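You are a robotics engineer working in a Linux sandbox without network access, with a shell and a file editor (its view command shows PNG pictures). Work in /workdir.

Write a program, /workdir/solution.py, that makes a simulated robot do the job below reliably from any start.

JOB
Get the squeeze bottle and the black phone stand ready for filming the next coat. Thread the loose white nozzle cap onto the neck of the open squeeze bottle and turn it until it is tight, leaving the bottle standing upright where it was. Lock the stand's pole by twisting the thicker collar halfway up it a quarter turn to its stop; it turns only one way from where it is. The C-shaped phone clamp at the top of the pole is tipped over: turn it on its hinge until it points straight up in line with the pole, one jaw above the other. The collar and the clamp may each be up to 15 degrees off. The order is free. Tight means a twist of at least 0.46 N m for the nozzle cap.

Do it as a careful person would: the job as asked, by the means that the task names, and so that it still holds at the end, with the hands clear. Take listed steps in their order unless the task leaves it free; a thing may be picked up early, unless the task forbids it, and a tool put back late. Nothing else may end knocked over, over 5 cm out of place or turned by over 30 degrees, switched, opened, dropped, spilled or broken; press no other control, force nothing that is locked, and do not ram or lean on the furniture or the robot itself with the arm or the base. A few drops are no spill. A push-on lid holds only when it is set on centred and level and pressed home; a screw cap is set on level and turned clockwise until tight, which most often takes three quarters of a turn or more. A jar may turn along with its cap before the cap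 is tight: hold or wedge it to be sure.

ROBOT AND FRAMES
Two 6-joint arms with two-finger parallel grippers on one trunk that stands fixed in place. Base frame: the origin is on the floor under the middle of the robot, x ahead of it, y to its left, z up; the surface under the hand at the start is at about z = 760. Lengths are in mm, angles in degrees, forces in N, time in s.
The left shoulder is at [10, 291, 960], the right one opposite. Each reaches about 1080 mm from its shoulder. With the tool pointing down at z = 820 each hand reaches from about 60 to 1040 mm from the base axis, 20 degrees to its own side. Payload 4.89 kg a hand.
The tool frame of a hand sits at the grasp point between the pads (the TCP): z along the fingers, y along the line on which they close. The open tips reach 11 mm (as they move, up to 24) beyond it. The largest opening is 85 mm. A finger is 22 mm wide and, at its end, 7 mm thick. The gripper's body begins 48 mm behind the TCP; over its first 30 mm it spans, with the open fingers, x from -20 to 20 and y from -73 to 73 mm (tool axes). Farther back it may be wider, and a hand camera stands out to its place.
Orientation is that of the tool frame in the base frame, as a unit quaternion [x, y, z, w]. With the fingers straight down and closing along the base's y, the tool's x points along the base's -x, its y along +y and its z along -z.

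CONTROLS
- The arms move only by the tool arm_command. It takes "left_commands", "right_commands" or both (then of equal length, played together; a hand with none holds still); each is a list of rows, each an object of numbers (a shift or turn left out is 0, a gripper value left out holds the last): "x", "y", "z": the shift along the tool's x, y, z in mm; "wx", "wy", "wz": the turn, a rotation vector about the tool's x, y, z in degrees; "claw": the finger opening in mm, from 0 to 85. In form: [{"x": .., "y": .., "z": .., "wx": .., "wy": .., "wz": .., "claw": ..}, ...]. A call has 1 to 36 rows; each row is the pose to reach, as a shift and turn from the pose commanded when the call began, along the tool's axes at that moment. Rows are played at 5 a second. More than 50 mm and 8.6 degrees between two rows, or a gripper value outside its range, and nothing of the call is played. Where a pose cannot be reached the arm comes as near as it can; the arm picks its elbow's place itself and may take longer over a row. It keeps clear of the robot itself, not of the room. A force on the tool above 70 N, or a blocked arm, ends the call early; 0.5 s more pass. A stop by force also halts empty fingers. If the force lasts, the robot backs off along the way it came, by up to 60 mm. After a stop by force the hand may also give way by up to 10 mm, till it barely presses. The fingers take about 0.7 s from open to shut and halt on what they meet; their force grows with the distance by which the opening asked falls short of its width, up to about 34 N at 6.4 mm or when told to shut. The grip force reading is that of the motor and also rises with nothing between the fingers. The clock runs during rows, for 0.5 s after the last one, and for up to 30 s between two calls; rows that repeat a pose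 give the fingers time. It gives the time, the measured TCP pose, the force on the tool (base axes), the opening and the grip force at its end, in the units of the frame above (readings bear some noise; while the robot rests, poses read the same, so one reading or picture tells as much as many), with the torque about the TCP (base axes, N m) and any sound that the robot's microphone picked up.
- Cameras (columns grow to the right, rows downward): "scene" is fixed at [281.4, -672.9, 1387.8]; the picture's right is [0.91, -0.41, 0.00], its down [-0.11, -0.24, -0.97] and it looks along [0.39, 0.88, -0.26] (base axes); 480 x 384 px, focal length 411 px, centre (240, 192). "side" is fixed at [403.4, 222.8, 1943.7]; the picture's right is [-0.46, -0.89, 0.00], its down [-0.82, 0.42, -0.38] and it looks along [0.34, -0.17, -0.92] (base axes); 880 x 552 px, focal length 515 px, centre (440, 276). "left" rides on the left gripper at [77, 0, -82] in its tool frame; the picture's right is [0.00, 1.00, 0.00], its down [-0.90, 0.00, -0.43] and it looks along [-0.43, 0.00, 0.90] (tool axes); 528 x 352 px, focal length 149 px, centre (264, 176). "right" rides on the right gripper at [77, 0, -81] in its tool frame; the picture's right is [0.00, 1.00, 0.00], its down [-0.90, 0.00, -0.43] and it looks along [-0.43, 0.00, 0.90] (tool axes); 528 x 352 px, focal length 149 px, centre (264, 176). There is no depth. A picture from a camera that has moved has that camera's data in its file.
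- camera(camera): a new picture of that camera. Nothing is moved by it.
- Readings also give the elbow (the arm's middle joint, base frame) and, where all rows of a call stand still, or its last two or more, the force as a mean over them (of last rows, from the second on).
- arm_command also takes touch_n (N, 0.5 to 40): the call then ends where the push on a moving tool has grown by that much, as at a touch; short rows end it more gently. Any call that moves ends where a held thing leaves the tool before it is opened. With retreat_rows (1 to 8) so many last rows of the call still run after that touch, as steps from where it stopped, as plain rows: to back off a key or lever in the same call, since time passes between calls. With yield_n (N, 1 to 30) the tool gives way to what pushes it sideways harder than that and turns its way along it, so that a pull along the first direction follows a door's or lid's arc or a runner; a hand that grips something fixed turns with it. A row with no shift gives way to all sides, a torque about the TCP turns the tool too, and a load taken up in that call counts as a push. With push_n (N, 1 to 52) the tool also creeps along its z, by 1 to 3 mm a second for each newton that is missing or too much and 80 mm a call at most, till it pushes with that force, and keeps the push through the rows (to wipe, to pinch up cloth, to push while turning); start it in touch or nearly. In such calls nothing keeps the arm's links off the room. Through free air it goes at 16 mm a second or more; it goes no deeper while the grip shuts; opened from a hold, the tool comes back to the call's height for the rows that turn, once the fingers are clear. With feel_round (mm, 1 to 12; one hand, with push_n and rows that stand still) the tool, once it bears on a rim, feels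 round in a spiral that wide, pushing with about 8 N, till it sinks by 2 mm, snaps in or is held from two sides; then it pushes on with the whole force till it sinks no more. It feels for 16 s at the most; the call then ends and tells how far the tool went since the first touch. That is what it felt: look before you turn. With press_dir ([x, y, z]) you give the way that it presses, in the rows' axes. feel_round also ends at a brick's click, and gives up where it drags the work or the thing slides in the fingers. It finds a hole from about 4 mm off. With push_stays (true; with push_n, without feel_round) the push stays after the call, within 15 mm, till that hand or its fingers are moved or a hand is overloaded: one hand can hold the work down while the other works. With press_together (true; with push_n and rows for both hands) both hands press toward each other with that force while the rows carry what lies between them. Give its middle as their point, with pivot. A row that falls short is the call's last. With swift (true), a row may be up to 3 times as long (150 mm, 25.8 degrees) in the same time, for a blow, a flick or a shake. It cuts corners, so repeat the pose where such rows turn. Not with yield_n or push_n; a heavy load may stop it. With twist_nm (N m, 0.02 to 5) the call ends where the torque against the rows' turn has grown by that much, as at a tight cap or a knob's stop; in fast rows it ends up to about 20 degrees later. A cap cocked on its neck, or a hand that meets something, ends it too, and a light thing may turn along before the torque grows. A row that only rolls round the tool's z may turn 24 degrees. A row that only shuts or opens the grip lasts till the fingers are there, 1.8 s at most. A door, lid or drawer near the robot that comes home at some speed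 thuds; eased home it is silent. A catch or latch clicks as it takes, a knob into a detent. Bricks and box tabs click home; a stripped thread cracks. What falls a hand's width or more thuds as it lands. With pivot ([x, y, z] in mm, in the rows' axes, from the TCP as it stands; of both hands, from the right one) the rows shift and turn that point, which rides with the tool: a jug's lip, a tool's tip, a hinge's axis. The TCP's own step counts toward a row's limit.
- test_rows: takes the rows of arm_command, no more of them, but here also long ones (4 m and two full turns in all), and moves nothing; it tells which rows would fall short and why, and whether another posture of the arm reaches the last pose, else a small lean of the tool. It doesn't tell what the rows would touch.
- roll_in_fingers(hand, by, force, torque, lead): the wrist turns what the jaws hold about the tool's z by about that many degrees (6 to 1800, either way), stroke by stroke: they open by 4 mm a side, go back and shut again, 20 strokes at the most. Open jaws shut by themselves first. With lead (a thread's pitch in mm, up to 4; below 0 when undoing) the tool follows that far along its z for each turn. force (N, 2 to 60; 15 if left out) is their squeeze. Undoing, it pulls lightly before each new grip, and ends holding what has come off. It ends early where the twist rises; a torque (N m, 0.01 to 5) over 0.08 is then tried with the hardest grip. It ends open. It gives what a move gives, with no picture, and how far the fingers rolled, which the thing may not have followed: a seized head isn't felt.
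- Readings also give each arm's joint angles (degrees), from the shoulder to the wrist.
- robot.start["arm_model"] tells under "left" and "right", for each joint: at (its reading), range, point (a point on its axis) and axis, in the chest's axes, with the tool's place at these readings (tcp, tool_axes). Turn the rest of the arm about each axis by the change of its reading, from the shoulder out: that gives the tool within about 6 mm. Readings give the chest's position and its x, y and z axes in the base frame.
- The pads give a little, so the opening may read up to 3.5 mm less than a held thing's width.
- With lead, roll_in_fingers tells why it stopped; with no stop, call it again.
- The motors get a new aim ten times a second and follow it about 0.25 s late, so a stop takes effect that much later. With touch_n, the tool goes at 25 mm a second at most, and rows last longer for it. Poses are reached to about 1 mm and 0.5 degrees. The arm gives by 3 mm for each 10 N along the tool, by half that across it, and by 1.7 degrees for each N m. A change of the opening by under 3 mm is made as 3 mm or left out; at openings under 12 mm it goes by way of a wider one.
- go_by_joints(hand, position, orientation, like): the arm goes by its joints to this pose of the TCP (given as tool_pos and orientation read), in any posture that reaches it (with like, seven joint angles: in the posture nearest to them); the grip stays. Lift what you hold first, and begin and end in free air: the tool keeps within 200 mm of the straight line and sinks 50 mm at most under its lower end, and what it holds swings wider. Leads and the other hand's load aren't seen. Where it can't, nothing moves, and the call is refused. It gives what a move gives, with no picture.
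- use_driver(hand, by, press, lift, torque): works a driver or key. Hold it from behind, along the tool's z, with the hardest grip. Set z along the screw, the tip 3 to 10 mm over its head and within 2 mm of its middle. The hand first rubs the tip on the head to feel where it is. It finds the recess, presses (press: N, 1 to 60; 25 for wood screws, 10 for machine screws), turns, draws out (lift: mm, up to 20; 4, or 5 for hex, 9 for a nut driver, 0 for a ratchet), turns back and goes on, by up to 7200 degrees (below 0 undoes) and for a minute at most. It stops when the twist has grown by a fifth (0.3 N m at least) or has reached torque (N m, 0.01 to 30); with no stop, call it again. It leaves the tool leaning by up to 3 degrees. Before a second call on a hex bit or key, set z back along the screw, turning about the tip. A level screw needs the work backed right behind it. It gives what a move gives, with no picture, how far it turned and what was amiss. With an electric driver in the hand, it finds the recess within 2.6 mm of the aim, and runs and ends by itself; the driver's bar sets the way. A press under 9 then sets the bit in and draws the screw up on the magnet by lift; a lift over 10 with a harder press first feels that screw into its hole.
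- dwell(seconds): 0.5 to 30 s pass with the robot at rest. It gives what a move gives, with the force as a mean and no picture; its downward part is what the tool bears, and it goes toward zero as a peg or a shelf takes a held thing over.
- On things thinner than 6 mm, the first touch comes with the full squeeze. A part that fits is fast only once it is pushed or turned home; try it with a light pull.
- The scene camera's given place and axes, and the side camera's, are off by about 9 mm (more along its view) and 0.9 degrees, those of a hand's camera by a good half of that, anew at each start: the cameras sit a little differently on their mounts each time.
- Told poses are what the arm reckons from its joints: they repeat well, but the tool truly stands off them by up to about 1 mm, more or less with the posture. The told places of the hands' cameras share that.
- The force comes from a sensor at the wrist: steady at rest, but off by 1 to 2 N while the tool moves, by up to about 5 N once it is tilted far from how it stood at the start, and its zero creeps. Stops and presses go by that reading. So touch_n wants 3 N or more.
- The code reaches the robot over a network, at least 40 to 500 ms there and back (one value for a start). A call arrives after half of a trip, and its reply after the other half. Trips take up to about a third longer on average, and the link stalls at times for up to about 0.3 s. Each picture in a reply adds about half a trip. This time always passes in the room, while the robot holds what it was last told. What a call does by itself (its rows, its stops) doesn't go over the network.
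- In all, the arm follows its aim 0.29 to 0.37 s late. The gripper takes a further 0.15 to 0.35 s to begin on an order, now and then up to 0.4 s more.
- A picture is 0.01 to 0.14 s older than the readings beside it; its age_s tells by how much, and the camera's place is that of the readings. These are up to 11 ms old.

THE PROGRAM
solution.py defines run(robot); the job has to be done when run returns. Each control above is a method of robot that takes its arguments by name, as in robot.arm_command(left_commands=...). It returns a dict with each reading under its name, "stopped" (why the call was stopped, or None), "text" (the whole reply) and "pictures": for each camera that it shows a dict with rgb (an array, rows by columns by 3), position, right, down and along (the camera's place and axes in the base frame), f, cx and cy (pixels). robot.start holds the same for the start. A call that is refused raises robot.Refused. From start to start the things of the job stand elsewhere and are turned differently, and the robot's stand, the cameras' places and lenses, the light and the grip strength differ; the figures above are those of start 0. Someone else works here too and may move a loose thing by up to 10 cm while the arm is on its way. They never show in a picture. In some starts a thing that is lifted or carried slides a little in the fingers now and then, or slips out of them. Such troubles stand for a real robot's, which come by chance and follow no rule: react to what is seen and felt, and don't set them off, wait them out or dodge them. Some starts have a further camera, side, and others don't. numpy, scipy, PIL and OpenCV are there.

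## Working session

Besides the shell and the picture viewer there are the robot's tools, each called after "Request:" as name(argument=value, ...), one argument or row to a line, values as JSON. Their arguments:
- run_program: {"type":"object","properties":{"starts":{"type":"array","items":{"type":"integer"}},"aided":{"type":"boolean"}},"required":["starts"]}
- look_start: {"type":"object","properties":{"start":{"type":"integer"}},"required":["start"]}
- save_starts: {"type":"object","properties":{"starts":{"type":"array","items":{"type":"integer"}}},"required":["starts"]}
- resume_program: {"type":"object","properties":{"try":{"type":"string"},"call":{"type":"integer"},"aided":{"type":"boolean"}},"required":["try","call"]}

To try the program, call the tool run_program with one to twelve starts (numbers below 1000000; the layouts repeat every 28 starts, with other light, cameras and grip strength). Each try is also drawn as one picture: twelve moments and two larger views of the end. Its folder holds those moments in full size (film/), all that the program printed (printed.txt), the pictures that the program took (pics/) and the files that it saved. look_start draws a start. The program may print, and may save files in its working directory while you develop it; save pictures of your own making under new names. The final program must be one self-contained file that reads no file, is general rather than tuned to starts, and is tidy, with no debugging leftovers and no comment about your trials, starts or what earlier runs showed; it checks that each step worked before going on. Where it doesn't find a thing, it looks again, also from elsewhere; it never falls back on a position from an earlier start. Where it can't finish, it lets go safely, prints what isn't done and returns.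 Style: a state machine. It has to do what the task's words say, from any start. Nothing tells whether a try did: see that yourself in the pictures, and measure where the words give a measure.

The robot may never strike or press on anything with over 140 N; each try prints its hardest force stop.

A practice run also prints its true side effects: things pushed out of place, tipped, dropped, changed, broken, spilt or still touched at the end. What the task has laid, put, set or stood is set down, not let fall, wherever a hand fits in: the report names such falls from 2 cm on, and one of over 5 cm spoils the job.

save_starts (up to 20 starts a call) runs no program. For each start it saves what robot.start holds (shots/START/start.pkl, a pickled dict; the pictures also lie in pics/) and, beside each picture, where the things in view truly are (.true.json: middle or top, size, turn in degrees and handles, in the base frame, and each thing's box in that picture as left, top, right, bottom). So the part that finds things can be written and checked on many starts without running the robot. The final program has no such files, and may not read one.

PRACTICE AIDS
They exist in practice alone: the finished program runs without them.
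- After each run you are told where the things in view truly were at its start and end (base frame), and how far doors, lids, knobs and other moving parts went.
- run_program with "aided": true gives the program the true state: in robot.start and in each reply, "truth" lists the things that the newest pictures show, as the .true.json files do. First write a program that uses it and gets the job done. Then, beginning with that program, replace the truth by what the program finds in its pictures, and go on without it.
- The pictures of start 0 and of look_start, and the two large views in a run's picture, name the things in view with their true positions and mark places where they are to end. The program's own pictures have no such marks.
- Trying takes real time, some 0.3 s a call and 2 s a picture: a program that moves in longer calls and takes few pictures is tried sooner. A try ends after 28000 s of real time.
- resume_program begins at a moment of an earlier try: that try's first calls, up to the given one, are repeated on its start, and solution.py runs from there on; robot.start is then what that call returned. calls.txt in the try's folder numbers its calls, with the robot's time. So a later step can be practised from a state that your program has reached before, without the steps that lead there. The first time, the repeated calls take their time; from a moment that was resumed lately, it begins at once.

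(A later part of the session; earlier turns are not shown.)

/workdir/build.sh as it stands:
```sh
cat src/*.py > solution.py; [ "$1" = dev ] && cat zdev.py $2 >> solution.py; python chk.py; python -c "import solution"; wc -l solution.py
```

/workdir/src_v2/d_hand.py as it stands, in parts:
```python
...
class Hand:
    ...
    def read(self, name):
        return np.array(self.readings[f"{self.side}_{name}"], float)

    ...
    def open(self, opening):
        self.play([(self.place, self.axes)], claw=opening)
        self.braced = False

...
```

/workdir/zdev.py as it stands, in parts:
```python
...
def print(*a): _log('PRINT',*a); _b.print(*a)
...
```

View /workdir/v/m022.png

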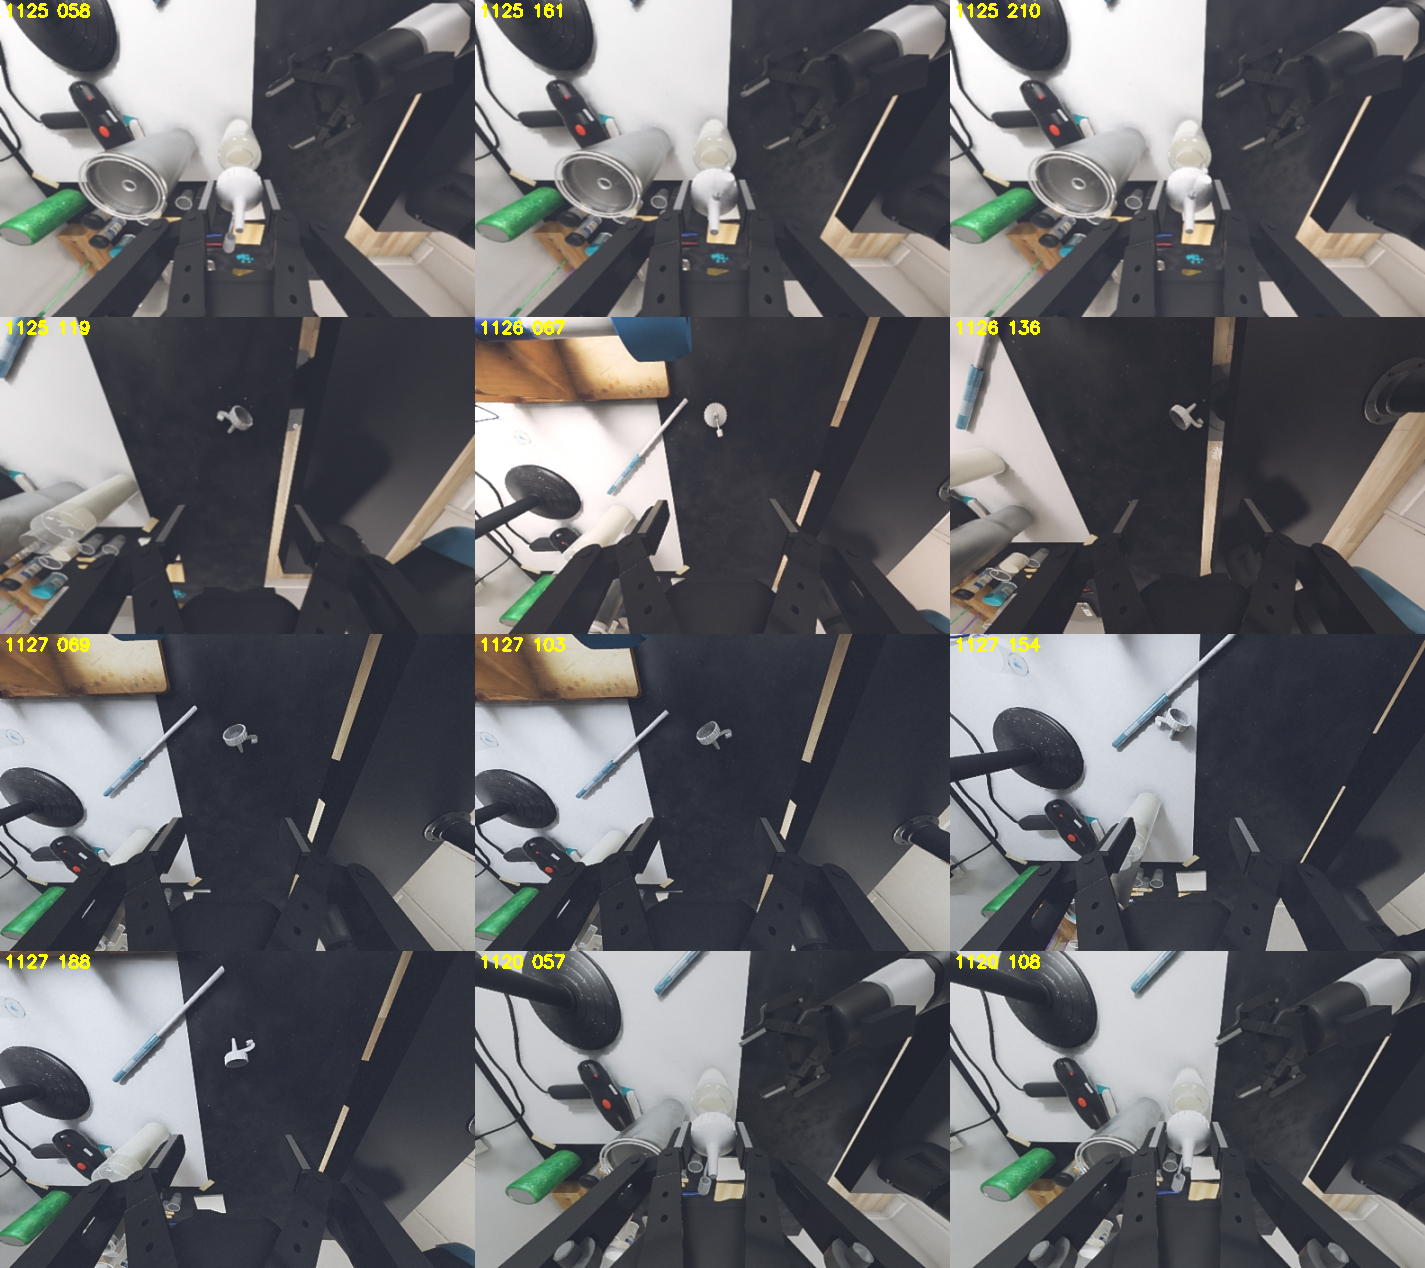

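```bash
cd /workdir && cat > seatstat.py <<'E'
import glob,re,sys
for f in sorted(glob.glob('runs/*/log.txt')):
    if f.split('/')[1]<sys.argv[1]: continue
    L=open(f).read().split('\n')
    for i,l in enumerate(L):
        if l=='STATE start_thread':
            j=i-1
            while not L[j].startswith('STATE'): j-=1
            if L[j]!='STATE seat_cap': continue
            k=j
            while k>0 and L[k]!='STATE carry_cap': k-=1
            g=lambda s:(re.findall(r'\[([-\d.,]+)\] F \[([-\d.,]+)\] T \[([-\d.,]+)\] w ([\d.]+)',s) or [('',)*4])[0]
            seam=[x for x in L[k:j] if 'find_seam' in x]
            pick=g(L[k-1])
            print(f.split('/')[1],'pickz',pick[0].split(',')[-1],'w',pick[3],'seam',seam and seam[-1][15:28],'n',i-j-1,'touch',g(L[j+3])[0],'last',g(L[i-1])[0].split(',')[-1],'| stroke',*g(L[i+1])[:3],'STOP' if 'stopped' in L[i+1] else '', '| held' if 'stopped' in L[i+2] else '| FREE')
E
python seatstat.py 008
```

```text
014_start11 pickz 784.3 w 42.0 seam [609.8 106.7  n 4 touch 608.5,108.5,947.5 last 939.3 | stroke 607,108.3,937.4 -0.9,-2.4,4.7 0.11,0.1,0.06  | held
014_start23 pickz 784.6 w 42.0 seam [716.7  89.9  n 3 touch 716.3,89.9,939.5 last 939.5 | stroke 716.1,91.5,937.8 -2.4,1.5,4.6 0.2,0.29,0.04  | FREE
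017_start0 pickz 783.5 w 41.9 seam [607.7 196.7  n 3 touch 606.8,197.8,941 last 941 | stroke 607.4,197.4,941.2 -0.8,1.1,4.9 0.1,0.06,0  | FREE
017_start0 pickz 783.8 w 41.9 seam [608.3 195.8  n 3 touch 607.5,197,938.9 last 938.9 | stroke 607.6,197,937 -0.5,0.1,5.3 -0.05,0.01,0.04  | held
017_start1 pickz 784.4 w 42.0 seam [582.9 128.2  n 4 touch 582.7,128.3,953.9 last 943.8 | stroke 582.2,128.8,943.8 -0.5,-7.9,5.4 -0.12,-0.09,0.07  | held
018_start32 pickz 784.3 w 42.0 seam [656.5 152.3  n 3 touch 655.3,153.6,939.9 last 939.9 | stroke 655.9,153.5,938.1 -1.7,-1.8,3.6 0.23,-0.13,0.07  | held
018_start36 pickz 784.7 w 42.0 seam [580.4 189.2  n 4 touch 579.6,189.8,946.1 last 938.4 | stroke 579.8,190.4,936.8 -1.4,-6.4,4.7 -0.16,0.09,0.06  | held
018_start40 pickz 785 w 42.0 seam [731.3 128.4  n 4 touch 730.4,130.4,948.3 last 939.9 | stroke 729.1,128.3,938 -2.1,4.3,4.6 0.14,-0.06,0.02  | held
021_start100 pickz 784.7 w 42.0 seam [612.5 192.   n 4 touch 611.8,193,946.3 last 937.4 | stroke 610.5,191.9,936 4.7,-1.3,5.6 0.27,-0.43,0.04  | held
021_start101 pickz 784.9 w 41.9 seam [586.6 207.6  n 4 touch 587.2,207,948.5 last 940 | stroke 585.9,205.6,938.2 0.1,1.6,4.3 0.02,-0.02,0.03  | held
021_start102 pickz 784.5 w 42.1 seam [753.5  65.7  n 4 touch 751,58.7,948 last 939.4 | stroke 752.1,63.5,937.8 -1.2,5.2,5.5 0.38,0.13,0.05  | held
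021_start103 pickz 784.6 w 41.9 seam [609.8 133.2  n 3 touch 609.7,131.9,939.2 last 939.2 | stroke 609.7,133.3,937.5 -1,2.8,3.5 -0.03,-0.12,0.04  | held
021_start104 pickz 783.9 w 41.9 seam [663.  129.7  n 4 touch 664.3,128.1,947 last 938.7 | stroke 662.6,128.3,937.2 -0.7,4.3,3.6 0.15,0.15,0.04  | held
021_start105 pickz 785.1 w 42.1 seam [692.4  76.4  n 4 touch 692.7,75.8,947.8 last 938.8 | stroke 692.1,75.8,935.4 -1.5,2.6,3.5 0.19,0.1,0.05  | held
021_start106 pickz 784.6 w 41.9 seam [657.3 126.2  n 3 touch 658,124.9,939 last 939 | stroke 658.3,125.7,937.5 -2.4,2.6,4.4 0.01,-0.03,0.06  | held
021_start107 pickz 784.1 w 42.1 seam [715.8  90.3  n 4 touch 715.1,91.2,947.5 last 939.1 | stroke 715.2,91.5,937.3 -2.1,3,4.8 0.11,0.14,0.05  | held
021_start108 pickz 785.2 w 42.2 seam [624.9 201.4  n 4 touch 624.4,202.6,948.5 last 940 | stroke 623.4,201.6,938.2 0,4,2.4 0.18,0.07,0.05  | held
021_start109 pickz 784.8 w 42.0 seam [613.  232.6  n 4 touch 613.6,231.5,948.6 last 940 | stroke 613.1,231,938.4 -0.9,1.8,4.4 0.01,0,0.04  | held
021_start110 pickz 784.5 w 42.2 seam [693.6 168.9  n 4 touch 692.8,170.3,947.4 last 939.5 | stroke 692.4,171.2,937.6 -2.9,3.7,6.6 0.01,0.28,0.05  | held
021_start111 pickz 783.7 w 42.1 seam [609.6 278.3  n 4 touch 610.1,278.2,947.3 last 938.9 | stroke 610.5,276.3,937.6 -1.5,8.7,5.3 0.11,-0.03,0.04  | held
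023_start1120 pickz 784.7 w 42.0 seam [605.8 199.5  n 3 touch 606,198.5,937.9 last 937.9 | stroke 606.2,199.1,937.9 -1.4,0.3,3.6 0.04,0.01,0.01  | FREE
023_start1120 pickz 784.9 w 42.0 seam [605.8 199.8  n 3 touch 606.2,199.1,939.6 last 939.6 | stroke 606.2,199.4,938 -0.6,-0.4,4.6 0.06,0.09,0.04  | held
023_start1125 pickz 784.3 w 42.0 seam [572.6 258.   n 4 touch 573.7,256.2,947.6 last 939.3 | stroke 572.9,256.2,937.6 -2,0.7,3.4 0.08,0.02,0.03  | held
023_start1126 pickz 783.9 w 41.9 seam [692.5 121.6  n 4 touch 694.3,120.1,945.1 last 936.8 | stroke 692.7,119.4,934.9 -1.6,6.5,3.6 0.04,0.32,0.05  | held
023_start1127 pickz 784.4 w 41.9 seam [660.6  70.1  n 4 touch 660.1,72.2,948.2 last 939.4 | stroke 658.9,70.9,938 -1.5,6,3.8 0.21,-0.01,0.06  | held
```

```bash
cd /workdir && sh build.sh && cmp solution.py /tmp/solution_clean_022.py && echo same && for f in hdrop.py hdrop2.py hnear.py hmat.py; do echo "## $f"; cat $f; done
```

```text
undefined set() unused set() no method set()
long []
1222 solution.py
same
## hdrop.py


def hook(p):
    import random
    rnd=random.Random(int(p.start['pictures']['left']['rgb'].sum())+SEED);n=[0]
    cc=Capping.carry_cap
    def carry_cap(s):
        n[0]+=1
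        if n[0]>DROPS: s.left.open(60);s.left.rise(990);print('all drops recovered');return State.DONE
        t=rnd.random()
        s.left.braced=False
        if t<.5: s.left.rise(850+280*t)
        else: s.lift_cap();s.carry(at(s.left.place+(s.bottle-s.left.place)*(t-.5)*2,s.CARRY_Z-24.5))
        _log('STATE DROP',s.left.place);s.left.open(48);return State.FIND_CAP
    Capping.carry_cap=carry_cap;Rigging.FIRST=State.DONE;Part.MOST_VISITS=16
DROPS=3;SEED=0
## hdrop2.py


def hook(p):
    import random
    rnd=random.Random(int(p.start['pictures']['left']['rgb'].sum())+SEED);n=[0]
    cc=Capping.carry_cap
    def carry_cap(s):
        n[0]+=1
        if n[0]>DROPS: return cc(s)
        t=rnd.random()
        s.left.braced=False
        if t<.5: s.left.rise(850+280*t)
        else: s.lift_cap();s.carry(at(s.left.place+(s.bottle-s.left.place)*(t-.5)*2,s.CARRY_Z-24.5))
        _log('STATE DROP',s.left.place);s.left.open(48);return State.FIND_CAP
    Capping.carry_cap=carry_cap
DROPS=2;SEED=1
## hnear.py


def hook(p):
    import random
    rnd=random.Random(int(p.start['pictures']['left']['rgb'].sum()));n=[0]
    def carry_cap(s):
        n[0]+=1
        if n[0]>DROPS: s.left.open(60);s.left.rise(990);print('all drops recovered');return State.DONE
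        s.left.braced=False;s.lift_cap()
        y=rnd.uniform(120,200) if n[0]==1 else rnd.uniform(-130,-70)
        q=s.bottle+60*heading(y);s.carry(at(q,s.CARRY_Z));s.left.face(y)
        s.left.try_move(s.left.place,overhand(y,145));s.left.try_move(at(q,805),step=6,touch_n=5)
        _log('STATE DROP',s.left.place);s.left.open(60);s.left.rise(1000)
        return State.FIND_CAP
    Capping.carry_cap=carry_cap;Rigging.FIRST=State.DONE
DROPS=2
## hmat.py


def hook(p):
    import random
    rnd=random.Random(int(p.start['pictures']['left']['rgb'].sum())+SEED);n=[0]
    def carry_cap(s):
        n[0]+=1
        if n[0]>DROPS: s.left.open(60);s.left.rise(990);print('all drops recovered');return State.DONE
        s.left.braced=False;s.lift_cap()
        for _ in range(50):
            q=s.bottle+rnd.uniform(80,110)*heading(rnd.uniform(-150,-80))
            if q[0]>620: break
        s.carry(at(q,s.CARRY_Z-24.5))
        _log('STATE DROP',s.left.place)
        if n[0]==1: s.set_cap_down()
        else: s.left.move(at(q,900),overhand(90,120));s.left.open(48)
        return State.FIND_CAP
    Capping.carry_cap=carry_cap;Rigging.FIRST=State.DONE;Part.MOST_VISITS=9
DROPS=2;SEED=0
```

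Request:
run_program(
  starts=[1128,1129,1130,1131,1132,1133,1134,1135,1136,1137,1138,1139],
)

```text
start 1128: the program ran to its end; ended at 253 s after 127 calls; force stops 0; side effects: none; picture: runs/024_start1128/film.png
truly, at the start (base frame, mm): squeeze bottle middle [578.0, 192.0, 842.0], turned 144.0 degrees; stand twist clutch middle [862.0, 53.0, 971.0], turned to 90.0 degrees (shut 0.0, open 90.0); phone holder middle [880.0, 64.0, 1189.0], turned to 80.0 degrees (shut 0.0, open 80.0)
truly, at the end (base frame, mm): squeeze bottle middle [578.0, 191.0, 842.0], turned 143.0 degrees; stand twist clutch middle [862.0, 52.0, 971.0], turned to 0.0 degrees (shut 0.0, open 90.0); phone holder middle [859.0, 63.0, 1207.0], turned to 0.1 degrees (shut 0.0, open 80.0); clear cup lid middle [713.0, 283.0, 933.0], turned -90.0 degrees; stand pole middle [861.0, 52.0, 1013.0], slid to 0.2 (shut 0.0, open 130.0); phone holder jaw middle [859.0, 68.0, 1243.0], slid to -0.0 (shut 0.0, open 28.0); bottle tip cap middle [582.0, 218.0, 944.0], turned to 72.5 degrees (shut 0.0, open 100.0); nozzle cap middle [578.0, 191.0, 935.0], turned -84.0 degrees; crumpled paper scrap middle [726.0, 251.0, 889.0], turned -29.0 degrees; crumpled paper scrap middle [701.0, 249.0, 888.0], turned -118.0 degrees; crumpled paper scrap middle [682.0, 269.0, 891.0], turned -8.0 degrees; crumpled paper scrap middle [742.0, 267.0, 888.0], turned -20.0 degrees; crumpled paper scrap middle [685.0, 290.0, 891.0], turned -54.0 degrees; crumpled paper scrap middle [701.0, 305.0, 892.0], turned 116.0 degrees; crumpled paper scrap middle [689.0, 259.0, 878.0], turned -124.0 degrees; crumpled paper scrap middle [714.0, 247.0, 875.0], turned 99.0 degrees
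truly, parts that move: stand twist clutch turns from 0 (shut) to 90 (open) degrees: 90 at the start, -0 to 90 on the way, 0 at the end; phone holder turns from 0 (shut) to 80 (open) degrees: 80 at the start, -0 to 80 on the way, 0.1 at the end; left turner arm turns from 0 (shut) to 360 (open) degrees: 0 at the start, 0 to 0 on the way, 0 at the end; right turner arm turns from 0 (shut) to 360 (open) degrees: -0 at the start, -0 to -0 on the way, -0 at the end; bottle tip cap turns from 0 (shut) to 100 (open) degrees: 72 at the start, 72 to 72.5 on the way, 72.5 at the end; stand pole slides from 0 (shut) to 130 (open) mm: 0.1 at the start, -0 to 0.7 on the way, 0.2 at the end; work lamp head turns from 0 (shut) to 45 (open) degrees: 0 at the start, 0 to 0 on the way, 0 at the end; phone holder jaw slides from 0 (shut) to 28 (open) mm: -0 at the start, -0 to -0 on the way, -0 at the end
The cap is tight: 0.75 N m after 355 degrees.
The collar is at its stop after 97 degrees, and the clamp is 0 degrees off the pole.

start 1129: the program ran to its end; ended at 260 s after 127 calls; force stops 0; side effects: none; picture: runs/024_start1129/film.png
truly, at the start (base frame, mm): squeeze bottle middle [620.0, 155.0, 842.0], turned -38.0 degrees; stand twist clutch middle [862.0, 53.0, 971.0], turned to 90.0 degrees (shut 0.0, open 90.0); phone holder middle [880.0, 64.0, 1189.0], turned to 80.0 degrees (shut 0.0, open 80.0)
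truly, at the end (base frame, mm): squeeze bottle middle [621.0, 155.0, 842.0], turned -39.0 degrees; stand twist clutch middle [862.0, 52.0, 971.0], turned to 0.9 degrees (shut 0.0, open 90.0); phone holder middle [859.0, 64.0, 1207.0], turned to 0.1 degrees (shut 0.0, open 80.0); bottle tip cap middle [625.0, 182.0, 944.0], turned to 72.5 degrees (shut 0.0, open 100.0); clear cup lid middle [713.0, 283.0, 933.0], turned -90.0 degrees; stand pole middle [861.0, 52.0, 1013.0], slid to -0.0 (shut 0.0, open 130.0); phone holder jaw middle [859.0, 69.0, 1243.0], slid to -0.0 (shut 0.0, open 28.0); nozzle cap middle [621.0, 155.0, 935.0], turned -84.0 degrees; crumpled paper scrap middle [726.0, 251.0, 889.0], turned -29.0 degrees; crumpled paper scrap middle [701.0, 249.0, 888.0], turned -118.0 degrees; crumpled paper scrap middle [682.0, 269.0, 891.0], turned -8.0 degrees; crumpled paper scrap middle [742.0, 267.0, 888.0], turned -20.0 degrees; crumpled paper scrap middle [685.0, 290.0, 891.0], turned -54.0 degrees; crumpled paper scrap middle [701.0, 305.0, 892.0], turned 116.0 degrees; crumpled paper scrap middle [689.0, 259.0, 878.0], turned -124.0 degrees; crumpled paper scrap middle [725.0, 308.0, 888.0], turned -142.0 degrees
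truly, parts that move: stand twist clutch turns from 0 (shut) to 90 (open) degrees: 90 at the start, 0.8 to 90 on the way, 0.9 at the end; phone holder turns from 0 (shut) to 80 (open) degrees: 80 at the start, 0 to 80 on the way, 0.1 at the end; bottle tip cap turns from 0 (shut) to 100 (open) degrees: 72 at the start, 72 to 72.5 on the way, 72.5 at the end; left turner arm turns from 0 (shut) to 360 (open) degrees: 0 at the start, 0 to 0 on the way, 0 at the end; right turner arm turns from 0 (shut) to 360 (open) degrees: -0 at the start, -0 to -0 on the way, -0 at the end; stand pole slides from 0 (shut) to 130 (open) mm: 0.1 at the start, -0 to 0.1 on the way, -0 at the end; work lamp head turns from 0 (shut) to 45 (open) degrees: 0 at the start, 0 to 0 on the way, 0 at the end; phone holder jaw slides from 0 (shut) to 28 (open) mm: -0 at the start, -0 to -0 on the way, -0 at the end
The cap is tight: 0.73 N m after 355 degrees.
The collar is at its stop after 94 degrees, and the clamp is 0 degrees off the pole.

start 1130: the program ran to its end; ended at 259 s after 127 calls; force stops 0; side effects: none; picture: runs/024_start1130/film.png
truly, at the start (base frame, mm): squeeze bottle middle [593.0, 96.0, 842.0], turned 119.0 degrees; stand twist clutch middle [862.0, 53.0, 971.0], turned to 90.0 degrees (shut 0.0, open 90.0); phone holder middle [880.0, 64.0, 1189.0], turned to 80.0 degrees (shut 0.0, open 80.0)
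truly, at the end (base frame, mm): squeeze bottle middle [593.0, 96.0, 842.0], turned 118.0 degrees; stand twist clutch middle [863.0, 53.0, 971.0], turned to 2.2 degrees (shut 0.0, open 90.0); phone holder middle [861.0, 65.0, 1207.0], turned to 0.8 degrees (shut 0.0, open 80.0); clear cup lid middle [713.0, 283.0, 933.0], turned -90.0 degrees; stand pole middle [863.0, 53.0, 1013.0], slid to 0.0 (shut 0.0, open 130.0); phone holder jaw middle [861.0, 70.0, 1243.0], slid to -0.0 (shut 0.0, open 28.0); bottle tip cap middle [596.0, 123.0, 944.0], turned to 72.5 degrees (shut 0.0, open 100.0); crumpled paper scrap middle [726.0, 251.0, 889.0], turned -29.0 degrees; crumpled paper scrap middle [701.0, 249.0, 888.0], turned -118.0 degrees; crumpled paper scrap middle [682.0, 269.0, 891.0], turned -8.0 degrees; crumpled paper scrap middle [742.0, 267.0, 888.0], turned -20.0 degrees; crumpled paper scrap middle [685.0, 290.0, 891.0], turned -54.0 degrees; crumpled paper scrap middle [701.0, 305.0, 892.0], turned 116.0 degrees; crumpled paper scrap middle [689.0, 259.0, 878.0], turned -124.0 degrees; nozzle cap middle [593.0, 96.0, 935.0], turned -83.0 degrees; crumpled paper scrap middle [725.0, 308.0, 888.0], turned -142.0 degrees
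truly, parts that move: stand twist clutch turns from 0 (shut) to 90 (open) degrees: 90 at the start, 1.5 to 90 on the way, 2.2 at the end; phone holder turns from 0 (shut) to 80 (open) degrees: 80 at the start, -0 to 80 on the way, 0.8 at the end; bottle tip cap turns from 0 (shut) to 100 (open) degrees: 72 at the start, 72 to 72.5 on the way, 72.5 at the end; left turner arm turns from 0 (shut) to 360 (open) degrees: 0 at the start, 0 to 0 on the way, 0 at the end; right turner arm turns from 0 (shut) to 360 (open) degrees: -0 at the start, -0 to -0 on the way, -0 at the end; stand pole slides from 0 (shut) to 130 (open) mm: 0.1 at the start, -0 to 0.1 on the way, 0 at the end; work lamp head turns from 0 (shut) to 45 (open) degrees: 0 at the start, 0 to 0 on the way, 0 at the end; phone holder jaw slides from 0 (shut) to 28 (open) mm: -0 at the start, -0 to -0 on the way, -0 at the end
The cap is tight: 0.70 N m after 354 degrees.
The collar is at its stop after 93 degrees, and the clamp is 1 degrees off the pole.

start 1131: the program ran to its end; ended at 261 s after 127 calls; force stops 0; side effects: none; picture: runs/024_start1131/film.png
truly, at the start (base frame, mm): squeeze bottle middle [606.0, 110.0, 842.0], turned 43.0 degrees; stand twist clutch middle [862.0, 53.0, 971.0], turned to 90.0 degrees (shut 0.0, open 90.0); phone holder middle [880.0, 64.0, 1189.0], turned to 80.0 degrees (shut 0.0, open 80.0)
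truly, at the end (base frame, mm): squeeze bottle middle [606.0, 109.0, 842.0], turned 42.0 degrees; stand twist clutch middle [861.0, 53.0, 971.0], turned to 0.0 degrees (shut 0.0, open 90.0); phone holder middle [858.0, 64.0, 1207.0], turned to 0.1 degrees (shut 0.0, open 80.0); clear cup lid middle [713.0, 283.0, 933.0], turned -90.0 degrees; stand pole middle [860.0, 53.0, 1013.0], slid to -0.0 (shut 0.0, open 130.0); bottle tip cap middle [610.0, 136.0, 944.0], turned to 72.5 degrees (shut 0.0, open 100.0); phone holder jaw middle [859.0, 69.0, 1243.0], slid to -0.0 (shut 0.0, open 28.0); nozzle cap middle [606.0, 109.0, 935.0], turned -84.0 degrees; steel drying cup middle [713.0, 279.0, 848.0], turned -90.0 degrees; left turner arm middle [552.0, -220.0, 858.0], turned to 0.0 degrees (shut 0.0, open 360.0); left cup turner middle [673.0, -215.0, 825.0], turned -88.0 degrees; blue motor lead middle [863.0, -145.0, 797.0]; used medicine cup middle [840.0, -88.0, 781.0], turned -90.0 degrees; top-coated pen barrel middle [654.0, -4.0, 767.0], turned 127.0 degrees; stemless wine tumbler middle [872.0, -226.0, 802.0], turned -90.0 degrees; work lamp head middle [828.0, -445.0, 1186.0], turned to 0.0 degrees (shut 0.0, open 45.0)
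truly, parts that move: stand twist clutch turns from 0 (shut) to 90 (open) degrees: 90 at the start, -0 to 90 on the way, 0 at the end; phone holder turns from 0 (shut) to 80 (open) degrees: 80 at the start, -0 to 80 on the way, 0.1 at the end; bottle tip cap turns from 0 (shut) to 100 (open) degrees: 72 at the start, 72 to 72.5 on the way, 72.5 at the end; left turner arm turns from 0 (shut) to 360 (open) degrees: 0 at the start, 0 to 0 on the way, 0 at the end; right turner arm turns from 0 (shut) to 360 (open) degrees: -0 at the start, -0 to -0 on the way, -0 at the end; work lamp head turns from 0 (shut) to 45 (open) degrees: 0 at the start, 0 to 0 on the way, 0 at the end; stand pole slides from 0 (shut) to 130 (open) mm: 0.1 at the start, -0 to 0.1 on the way, -0 at the end; phone holder jaw slides from 0 (shut) to 28 (open) mm: -0 at the start, -0 to -0 on the way, -0 at the end
The cap is tight: 0.76 N m after 355 degrees.
The collar is at its stop after 97 degrees, and the clamp is 1 degrees off the pole.

start 1132: the program ran to its end; ended at 280 s after 128 calls; force stops 0; side effects: none; picture: runs/024_start1132/film.png
truly, at the start (base frame, mm): squeeze bottle middle [728.0, 130.0, 842.0], turned 143.0 degrees; stand twist clutch middle [862.0, 53.0, 971.0], turned to 90.0 degrees (shut 0.0, open 90.0); phone holder middle [880.0, 64.0, 1189.0], turned to 80.0 degrees (shut 0.0, open 80.0)
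truly, at the end (base frame, mm): squeeze bottle middle [728.0, 130.0, 842.0], turned 143.0 degrees; stand twist clutch middle [858.0, 52.0, 971.0], turned to 0.0 degrees (shut 0.0, open 90.0); phone holder middle [856.0, 64.0, 1209.0], turned to 0.4 degrees (shut 0.0, open 80.0); bottle tip cap middle [731.0, 157.0, 944.0], turned to 72.6 degrees (shut 0.0, open 100.0); clear cup lid middle [713.0, 283.0, 933.0], turned -90.0 degrees; stand pole middle [858.0, 52.0, 1014.0], slid to 1.6 (shut 0.0, open 130.0); phone holder jaw middle [856.0, 69.0, 1244.0], slid to -0.0 (shut 0.0, open 28.0); nozzle cap middle [728.0, 130.0, 935.0], turned -83.0 degrees; crumpled paper scrap middle [726.0, 251.0, 889.0], turned -29.0 degrees; crumpled paper scrap middle [701.0, 249.0, 888.0], turned -118.0 degrees; crumpled paper scrap middle [682.0, 269.0, 891.0], turned -8.0 degrees; crumpled paper scrap middle [742.0, 267.0, 888.0], turned -20.0 degrees; crumpled paper scrap middle [685.0, 290.0, 891.0], turned -54.0 degrees; crumpled paper scrap middle [701.0, 305.0, 892.0], turned 116.0 degrees; crumpled paper scrap middle [725.0, 308.0, 888.0], turned -142.0 degrees; crumpled paper scrap middle [736.0, 256.0, 874.0], turned 176.0 degrees
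truly, parts that move: stand twist clutch turns from 0 (shut) to 90 (open) degrees: 90 at the start, -0 to 90 on the way, 0 at the end; phone holder turns from 0 (shut) to 80 (open) degrees: 80 at the start, -0 to 80 on the way, 0.4 at the end; bottle tip cap turns from 0 (shut) to 100 (open) degrees: 72 at the start, 72 to 72.6 on the way, 72.6 at the end; left turner arm turns from 0 (shut) to 360 (open) degrees: 0 at the start, 0 to 0 on the way, 0 at the end; right turner arm turns from 0 (shut) to 360 (open) degrees: -0 at the start, -0 to -0 on the way, -0 at the end; stand pole slides from 0 (shut) to 130 (open) mm: 0.1 at the start, -0 to 2.3 on the way, 1.6 at the end; work lamp head turns from 0 (shut) to 45 (open) degrees: 0 at the start, 0 to 0 on the way, 0 at the end; heat gun button slides from 0 (shut) to 2 (open) mm: -0 at the start, -0 to -0 on the way, -0 at the end
The cap is tight: 0.74 N m after 355 degrees.
The collar is at its stop after 104 degrees, and the clamp is 1 degrees off the pole.

start 1133: the program ran to its end; ended at 311 s after 126 calls; force stops 0; side effects: none; picture: runs/024_start1133/film.png
truly, at the start (base frame, mm): squeeze bottle middle [649.0, 152.0, 842.0], turned -114.0 degrees; stand twist clutch middle [862.0, 53.0, 971.0], turned to 90.0 degrees (shut 0.0, open 90.0); phone holder middle [880.0, 64.0, 1189.0], turned to 80.0 degrees (shut 0.0, open 80.0)
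truly, at the end (base frame, mm): squeeze bottle middle [649.0, 151.0, 842.0], turned -115.0 degrees; stand twist clutch middle [861.0, 52.0, 971.0], turned to 2.0 degrees (shut 0.0, open 90.0); phone holder middle [858.0, 63.0, 1209.0], turned to 0.1 degrees (shut 0.0, open 80.0); bottle tip cap middle [653.0, 179.0, 944.0], turned to 72.6 degrees (shut 0.0, open 100.0); clear cup lid middle [713.0, 283.0, 933.0], turned -90.0 degrees; stand pole middle [860.0, 52.0, 1014.0], slid to 1.6 (shut 0.0, open 130.0); nozzle cap middle [649.0, 151.0, 935.0], turned -83.0 degrees; phone holder jaw middle [858.0, 68.0, 1244.0], slid to -0.0 (shut 0.0, open 28.0); crumpled paper scrap middle [742.0, 267.0, 888.0], turned -20.0 degrees; crumpled paper scrap middle [725.0, 308.0, 888.0], turned -142.0 degrees; crumpled paper scrap middle [736.0, 302.0, 875.0], turned 160.0 degrees; steel drying cup middle [713.0, 279.0, 848.0], turned -90.0 degrees; left turner arm middle [552.0, -221.0, 858.0], turned to 0.0 degrees (shut 0.0, open 360.0); left cup turner middle [673.0, -215.0, 825.0], turned -88.0 degrees; blue motor lead middle [863.0, -145.0, 797.0]; used medicine cup middle [840.0, -88.0, 781.0], turned -90.0 degrees
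truly, parts that move: stand twist clutch turns from 0 (shut) to 90 (open) degrees: 90 at the start, 1.4 to 90 on the way, 2 at the end; phone holder turns from 0 (shut) to 80 (open) degrees: 80 at the start, -0 to 80 on the way, 0.1 at the end; bottle tip cap turns from 0 (shut) to 100 (open) degrees: 72 at the start, 72 to 72.6 on the way, 72.6 at the end; left turner arm turns from 0 (shut) to 360 (open) degrees: 0 at the start, 0 to 0 on the way, 0 at the end; right turner arm turns from 0 (shut) to 360 (open) degrees: -0 at the start, -0 to -0 on the way, -0 at the end; stand pole slides from 0 (shut) to 130 (open) mm: 0.1 at the start, 0 to 1.7 on the way, 1.6 at the end; work lamp head turns from 0 (shut) to 45 (open) degrees: 0 at the start, 0 to 0 on the way, 0 at the end; heat gun button slides from 0 (shut) to 2 (open) mm: -0 at the start, -0 to -0 on the way, -0 at the end
The cap is tight: 0.74 N m after 354 degrees.
The collar is at its stop after 95 degrees, and the clamp is 0 degrees off the pole.

start 1134: the program ran to its end; ended at 629 s after 286 calls; force stops 0; side effects: none; picture: runs/024_start1134/film.png
truly, at the start (base frame, mm): squeeze bottle middle [585.0, 304.0, 842.0], turned 114.0 degrees; stand twist clutch middle [862.0, 53.0, 971.0], turned to 90.0 degrees (shut 0.0, open 90.0); phone holder middle [880.0, 64.0, 1189.0], turned to 80.0 degrees (shut 0.0, open 80.0)
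truly, at the end (base frame, mm): squeeze bottle middle [585.0, 304.0, 842.0], turned 114.0 degrees; stand twist clutch middle [861.0, 53.0, 971.0], turned to 1.4 degrees (shut 0.0, open 90.0); phone holder middle [858.0, 64.0, 1209.0], turned to 0.1 degrees (shut 0.0, open 80.0); clear cup lid middle [713.0, 283.0, 933.0], turned -90.0 degrees; stand pole middle [860.0, 53.0, 1014.0], slid to 1.9 (shut 0.0, open 130.0); phone holder jaw middle [858.0, 70.0, 1245.0], slid to -0.0 (shut 0.0, open 28.0); bottle tip cap middle [582.0, 277.0, 944.0], turned to 73.0 degrees (shut 0.0, open 100.0); crumpled paper scrap middle [726.0, 251.0, 889.0], turned -29.0 degrees; crumpled paper scrap middle [701.0, 249.0, 888.0], turned -118.0 degrees; crumpled paper scrap middle [742.0, 267.0, 888.0], turned -20.0 degrees; nozzle cap middle [585.0, 304.0, 935.0], turned 98.0 degrees; crumpled paper scrap middle [701.0, 305.0, 892.0], turned 116.0 degrees; crumpled paper scrap middle [725.0, 308.0, 888.0], turned -142.0 degrees; crumpled paper scrap middle [745.0, 282.0, 878.0], turned -160.0 degrees; crumpled paper scrap middle [714.0, 281.0, 869.0], turned 163.0 degrees; crumpled paper scrap middle [736.0, 302.0, 875.0], turned 160.0 degrees
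truly, parts that move: stand twist clutch turns from 0 (shut) to 90 (open) degrees: 90 at the start, 1.2 to 90 on the way, 1.4 at the end; phone holder turns from 0 (shut) to 80 (open) degrees: 80 at the start, 0 to 80 on the way, 0.1 at the end; bottle tip cap turns from 0 (shut) to 100 (open) degrees: 72 at the start, 71.9 to 73 on the way, 73 at the end; left turner arm turns from 0 (shut) to 360 (open) degrees: 0 at the start, 0 to 0 on the way, 0 at the end; right turner arm turns from 0 (shut) to 360 (open) degrees: -0 at the start, -0 to -0 on the way, -0 at the end; stand pole slides from 0 (shut) to 130 (open) mm: 0.1 at the start, -0 to 2.3 on the way, 1.9 at the end; work lamp head turns from 0 (shut) to 45 (open) degrees: 0 at the start, 0 to 0 on the way, 0 at the end; heat gun button slides from 0 (shut) to 2 (open) mm: -0 at the start, -0 to -0 on the way, -0 at the end
The cap is tight: 0.75 N m after 354 degrees.
The collar is at its stop after 93 degrees, and the clamp is 0 degrees off the pole.

start 1135: the program ran to its end; ended at 260 s after 125 calls; force stops 0; side effects: none; picture: runs/024_start1135/film.png
truly, at the start (base frame, mm): squeeze bottle middle [594.0, 247.0, 842.0], turned -26.0 degrees; stand twist clutch middle [862.0, 53.0, 971.0], turned to 90.0 degrees (shut 0.0, open 90.0); phone holder middle [880.0, 64.0, 1189.0], turned to 80.0 degrees (shut 0.0, open 80.0)
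truly, at the end (base frame, mm): squeeze bottle middle [594.0, 246.0, 842.0], turned -23.0 degrees; stand twist clutch middle [863.0, 51.0, 971.0], turned to 0.0 degrees (shut 0.0, open 90.0); phone holder middle [860.0, 63.0, 1207.0], turned to -0.0 degrees (shut 0.0, open 80.0); clear cup lid middle [713.0, 283.0, 933.0], turned -90.0 degrees; stand pole middle [862.0, 51.0, 1013.0], slid to -0.0 (shut 0.0, open 130.0); phone holder jaw middle [860.0, 68.0, 1243.0], slid to -0.0 (shut 0.0, open 28.0); bottle tip cap middle [595.0, 273.0, 944.0], turned to 72.5 degrees (shut 0.0, open 100.0); nozzle cap middle [594.0, 246.0, 935.0], turned -78.0 degrees; crumpled paper scrap middle [726.0, 251.0, 889.0], turned -29.0 degrees; crumpled paper scrap middle [701.0, 249.0, 888.0], turned -118.0 degrees; crumpled paper scrap middle [682.0, 269.0, 891.0], turned -8.0 degrees; crumpled paper scrap middle [742.0, 267.0, 888.0], turned -20.0 degrees; crumpled paper scrap middle [685.0, 290.0, 891.0], turned -54.0 degrees; crumpled paper scrap middle [701.0, 305.0, 892.0], turned 116.0 degrees; crumpled paper scrap middle [725.0, 308.0, 888.0], turned -142.0 degrees; crumpled paper scrap middle [745.0, 282.0, 878.0], turned -160.0 degrees
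truly, parts that move: stand twist clutch turns from 0 (shut) to 90 (open) degrees: 90 at the start, -0 to 90 on the way, 0 at the end; phone holder turns from 0 (shut) to 80 (open) degrees: 80 at the start, -0 to 80 on the way, -0 at the end; bottle tip cap turns from 0 (shut) to 100 (open) degrees: 72 at the start, 72 to 72.5 on the way, 72.5 at the end; left turner arm turns from 0 (shut) to 360 (open) degrees: 0 at the start, 0 to 0 on the way, 0 at the end; right turner arm turns from 0 (shut) to 360 (open) degrees: -0 at the start, -0 to -0 on the way, -0 at the end; stand pole slides from 0 (shut) to 130 (open) mm: 0.1 at the start, -0 to 0.1 on the way, -0 at the end; work lamp head turns from 0 (shut) to 45 (open) degrees: 0 at the start, 0 to 0 on the way, 0 at the end; phone holder jaw slides from 0 (shut) to 28 (open) mm: -0 at the start, -0 to -0 on the way, -0 at the end
The cap is tight: 0.77 N m after 350 degrees.
The collar is at its stop after 98 degrees, and the clamp is 0 degrees off the pole.

start 1136: the program ran to its end; ended at 273 s after 129 calls; force stops 0; side effects: none; picture: runs/024_start1136/film.png
truly, at the start (base frame, mm): squeeze bottle middle [612.0, 193.0, 842.0], turned -166.0 degrees; stand twist clutch middle [862.0, 3.0, 971.0], turned to 90.0 degrees (shut 0.0, open 90.0); phone holder middle [880.0, 14.0, 1189.0], turned to 80.0 degrees (shut 0.0, open 80.0)
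truly, at the end (base frame, mm): squeeze bottle middle [611.0, 192.0, 842.0], turned -168.0 degrees; stand twist clutch middle [862.0, 1.0, 971.0], turned to 0.0 degrees (shut 0.0, open 90.0); phone holder middle [859.0, 13.0, 1209.0], turned to 0.0 degrees (shut 0.0, open 80.0); clear cup lid middle [713.0, 233.0, 933.0], turned -90.0 degrees; bottle tip cap middle [616.0, 219.0, 944.0], turned to 72.6 degrees (shut 0.0, open 100.0); stand pole middle [861.0, 1.0, 1014.0], slid to 1.9 (shut 0.0, open 130.0); phone holder jaw middle [859.0, 18.0, 1244.0], slid to -0.0 (shut 0.0, open 28.0); nozzle cap middle [611.0, 192.0, 935.0], turned -86.0 degrees; crumpled paper scrap middle [726.0, 201.0, 889.0], turned -29.0 degrees; crumpled paper scrap middle [701.0, 199.0, 888.0], turned -118.0 degrees; crumpled paper scrap middle [682.0, 219.0, 891.0], turned -8.0 degrees; crumpled paper scrap middle [742.0, 217.0, 888.0], turned -20.0 degrees; crumpled paper scrap middle [685.0, 240.0, 891.0], turned -54.0 degrees; crumpled paper scrap middle [701.0, 255.0, 892.0], turned 116.0 degrees; crumpled paper scrap middle [725.0, 258.0, 888.0], turned -142.0 degrees; crumpled paper scrap middle [745.0, 232.0, 878.0], turned -160.0 degrees
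truly, parts that move: stand twist clutch turns from 0 (shut) to 90 (open) degrees: 90 at the start, -0 to 90 on the way, 0 at the end; phone holder turns from 0 (shut) to 80 (open) degrees: 80 at the start, -0 to 80 on the way, 0 at the end; left turner arm turns from 0 (shut) to 360 (open) degrees: 0 at the start, 0 to 0 on the way, 0 at the end; right turner arm turns from 0 (shut) to 360 (open) degrees: -0 at the start, -0 to -0 on the way, -0 at the end; bottle tip cap turns from 0 (shut) to 100 (open) degrees: 72 at the start, 72 to 72.6 on the way, 72.6 at the end; stand pole slides from 0 (shut) to 130 (open) mm: 0.1 at the start, -0 to 2.1 on the way, 1.9 at the end; work lamp head turns from 0 (shut) to 45 (open) degrees: 0 at the start, 0 to 0 on the way, 0 at the end; phone holder jaw slides from 0 (shut) to 28 (open) mm: -0 at the start, -0 to -0 on the way, -0 at the end
The cap is tight: 0.83 N m after 358 degrees.
The collar is at its stop after 104 degrees, and the clamp is 1 degrees off the pole.

start 1137: the program ran to its end; ended at 303 s after 128 calls; force stops 0; side effects: none; picture: runs/024_start1137/film.png
truly, at the start (base frame, mm): squeeze bottle middle [586.0, 205.0, 842.0], turned -4.0 degrees; stand twist clutch middle [862.0, 53.0, 971.0], turned to 90.0 degrees (shut 0.0, open 90.0); phone holder middle [880.0, 64.0, 1189.0], turned to 80.0 degrees (shut 0.0, open 80.0)
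truly, at the end (base frame, mm): squeeze bottle middle [586.0, 205.0, 842.0], turned -4.0 degrees; stand twist clutch middle [860.0, 53.0, 971.0], turned to 0.0 degrees (shut 0.0, open 90.0); phone holder middle [858.0, 65.0, 1209.0], turned to 0.1 degrees (shut 0.0, open 80.0); clear cup lid middle [713.0, 283.0, 933.0], turned -90.0 degrees; stand pole middle [860.0, 53.0, 1014.0], slid to 1.8 (shut 0.0, open 130.0); phone holder jaw middle [858.0, 70.0, 1244.0], slid to -0.0 (shut 0.0, open 28.0); bottle tip cap middle [588.0, 232.0, 944.0], turned to 72.6 degrees (shut 0.0, open 100.0); nozzle cap middle [586.0, 205.0, 935.0], turned -81.0 degrees; crumpled paper scrap middle [726.0, 251.0, 889.0], turned -29.0 degrees; crumpled paper scrap middle [701.0, 250.0, 888.0], turned -118.0 degrees; crumpled paper scrap middle [682.0, 269.0, 891.0], turned -8.0 degrees; crumpled paper scrap middle [742.0, 268.0, 888.0], turned -20.0 degrees; crumpled paper scrap middle [685.0, 290.0, 891.0], turned -54.0 degrees; crumpled paper scrap middle [701.0, 305.0, 892.0], turned 116.0 degrees; crumpled paper scrap middle [725.0, 308.0, 888.0], turned -142.0 degrees; crumpled paper scrap middle [745.0, 283.0, 878.0], turned -160.0 degrees
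truly, parts that move: stand twist clutch turns from 0 (shut) to 90 (open) degrees: 90 at the start, -0 to 90 on the way, 0 at the end; phone holder turns from 0 (shut) to 80 (open) degrees: 80 at the start, -0 to 80 on the way, 0.1 at the end; bottle tip cap turns from 0 (shut) to 100 (open) degrees: 72 at the start, 72 to 72.6 on the way, 72.6 at the end; left turner arm turns from 0 (shut) to 360 (open) degrees: 0 at the start, 0 to 0 on the way, 0 at the end; right turner arm turns from 0 (shut) to 360 (open) degrees: -0 at the start, -0 to -0 on the way, -0 at the end; stand pole slides from 0 (shut) to 130 (open) mm: 0.1 at the start, -0 to 2.1 on the way, 1.8 at the end; work lamp head turns from 0 (shut) to 45 (open) degrees: 0 at the start, 0 to 0 on the way, 0 at the end; phone holder jaw slides from 0 (shut) to 28 (open) mm: -0 at the start, -0 to -0 on the way, -0 at the end
The cap is tight: 0.74 N m after 354 degrees.
The collar is at its stop after 104 degrees, and the clamp is 0 degrees off the pole.

start 1138: the program ran to its end; ended at 258 s after 126 calls; force stops 0; side effects: none; picture: runs/024_start1138/film.png
truly, at the start (base frame, mm): squeeze bottle middle [752.0, 64.0, 842.0], turned -140.0 degrees; stand twist clutch middle [912.0, 3.0, 971.0], turned to 90.0 degrees (shut 0.0, open 90.0); phone holder middle [930.0, 14.0, 1189.0], turned to 80.0 degrees (shut 0.0, open 80.0)
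truly, at the end (base frame, mm): squeeze bottle middle [752.0, 66.0, 842.0], turned -140.0 degrees; stand twist clutch middle [910.0, 4.0, 971.0], turned to 0.0 degrees (shut 0.0, open 90.0); phone holder middle [907.0, 15.0, 1209.0], turned to 0.0 degrees (shut 0.0, open 80.0); bottle tip cap middle [755.0, 93.0, 944.0], turned to 72.5 degrees (shut 0.0, open 100.0); clear cup lid middle [763.0, 233.0, 933.0], turned -90.0 degrees; stand pole middle [909.0, 4.0, 1014.0], slid to 2.0 (shut 0.0, open 130.0); phone holder jaw middle [907.0, 20.0, 1245.0], slid to -0.0 (shut 0.0, open 28.0); nozzle cap middle [752.0, 66.0, 935.0], turned -82.0 degrees; crumpled paper scrap middle [776.0, 201.0, 889.0], turned -29.0 degrees; crumpled paper scrap middle [732.0, 219.0, 891.0], turned -8.0 degrees; crumpled paper scrap middle [792.0, 218.0, 888.0], turned -20.0 degrees; crumpled paper scrap middle [735.0, 240.0, 891.0], turned -54.0 degrees; crumpled paper scrap middle [751.0, 255.0, 892.0], turned 116.0 degrees; crumpled paper scrap middle [775.0, 258.0, 888.0], turned -142.0 degrees; crumpled paper scrap middle [795.0, 233.0, 878.0], turned -160.0 degrees; crumpled paper scrap middle [764.0, 231.0, 869.0], turned 163.0 degrees
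truly, parts that move: stand twist clutch turns from 0 (shut) to 90 (open) degrees: 90 at the start, -0 to 90 on the way, 0 at the end; phone holder turns from 0 (shut) to 80 (open) degrees: 80 at the start, -0 to 80 on the way, 0 at the end; bottle tip cap turns from 0 (shut) to 100 (open) degrees: 72 at the start, 72 to 72.5 on the way, 72.5 at the end; left turner arm turns from 0 (shut) to 360 (open) degrees: 0 at the start, 0 to 0 on the way, 0 at the end; right turner arm turns from 0 (shut) to 360 (open) degrees: -0 at the start, -0 to -0 on the way, -0 at the end; stand pole slides from 0 (shut) to 130 (open) mm: 0.1 at the start, -0 to 2.4 on the way, 2 at the end; work lamp head turns from 0 (shut) to 45 (open) degrees: 0 at the start, 0 to 0 on the way, 0 at the end; phone holder jaw slides from 0 (shut) to 28 (open) mm: -0 at the start, -0 to -0 on the way, -0 at the end
The cap is tight: 0.71 N m after 354 degrees.
The collar is at its stop after 97 degrees, and the clamp is 0 degrees off the pole.

start 1139: the program ran to its end; ended at 256 s after 126 calls; force stops 0; side effects: none; picture: runs/024_start1139/film.png
truly, at the start (base frame, mm): squeeze bottle middle [610.0, 131.0, 842.0], turned 103.0 degrees; stand twist clutch middle [862.0, 53.0, 971.0], turned to 90.0 degrees (shut 0.0, open 90.0); phone holder middle [880.0, 64.0, 1189.0], turned to 80.0 degrees (shut 0.0, open 80.0)
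truly, at the end (base frame, mm): squeeze bottle middle [609.0, 131.0, 842.0], turned 105.0 degrees; stand twist clutch middle [861.0, 53.0, 971.0], turned to 1.6 degrees (shut 0.0, open 90.0); phone holder middle [858.0, 64.0, 1207.0], turned to 0.1 degrees (shut 0.0, open 80.0); clear cup lid middle [713.0, 283.0, 933.0], turned -90.0 degrees; bottle tip cap middle [611.0, 158.0, 944.0], turned to 72.5 degrees (shut 0.0, open 100.0); stand pole middle [860.0, 53.0, 1013.0], slid to 0.2 (shut 0.0, open 130.0); phone holder jaw middle [858.0, 69.0, 1243.0], slid to -0.0 (shut 0.0, open 28.0); nozzle cap middle [609.0, 131.0, 935.0], turned -79.0 degrees; crumpled paper scrap middle [726.0, 251.0, 889.0], turned -29.0 degrees; crumpled paper scrap middle [682.0, 269.0, 891.0], turned -8.0 degrees; crumpled paper scrap middle [742.0, 267.0, 888.0], turned -20.0 degrees; crumpled paper scrap middle [685.0, 290.0, 891.0], turned -54.0 degrees; crumpled paper scrap middle [701.0, 305.0, 892.0], turned 116.0 degrees; crumpled paper scrap middle [725.0, 308.0, 888.0], turned -142.0 degrees; crumpled paper scrap middle [745.0, 282.0, 878.0], turned -160.0 degrees; crumpled paper scrap middle [691.0, 302.0, 878.0], turned -167.0 degrees
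truly, parts that move: stand twist clutch turns from 0 (shut) to 90 (open) degrees: 90 at the start, 0.6 to 90 on the way, 1.6 at the end; phone holder turns from 0 (shut) to 80 (open) degrees: 80 at the start, -0 to 80 on the way, 0.1 at the end; bottle tip cap turns from 0 (shut) to 100 (open) degrees: 72 at the start, 72 to 72.5 on the way, 72.5 at the end; left turner arm turns from 0 (shut) to 360 (open) degrees: 0 at the start, 0 to 0 on the way, 0 at the end; right turner arm turns from 0 (shut) to 360 (open) degrees: -0 at the start, -0 to -0 on the way, -0 at the end; stand pole slides from 0 (shut) to 130 (open) mm: 0.1 at the start, 0 to 0.7 on the way, 0.2 at the end; work lamp head turns from 0 (shut) to 45 (open) degrees: 0 at the start, 0 to 0 on the way, 0 at the end; phone holder jaw slides from 0 (shut) to 28 (open) mm: -0 at the start, -0 to -0 on the way, -0 at the end
The cap is tight: 0.72 N m after 352 degrees.
The collar is at its stop after 94 degrees, and the clamp is 1 degrees off the pole.
```

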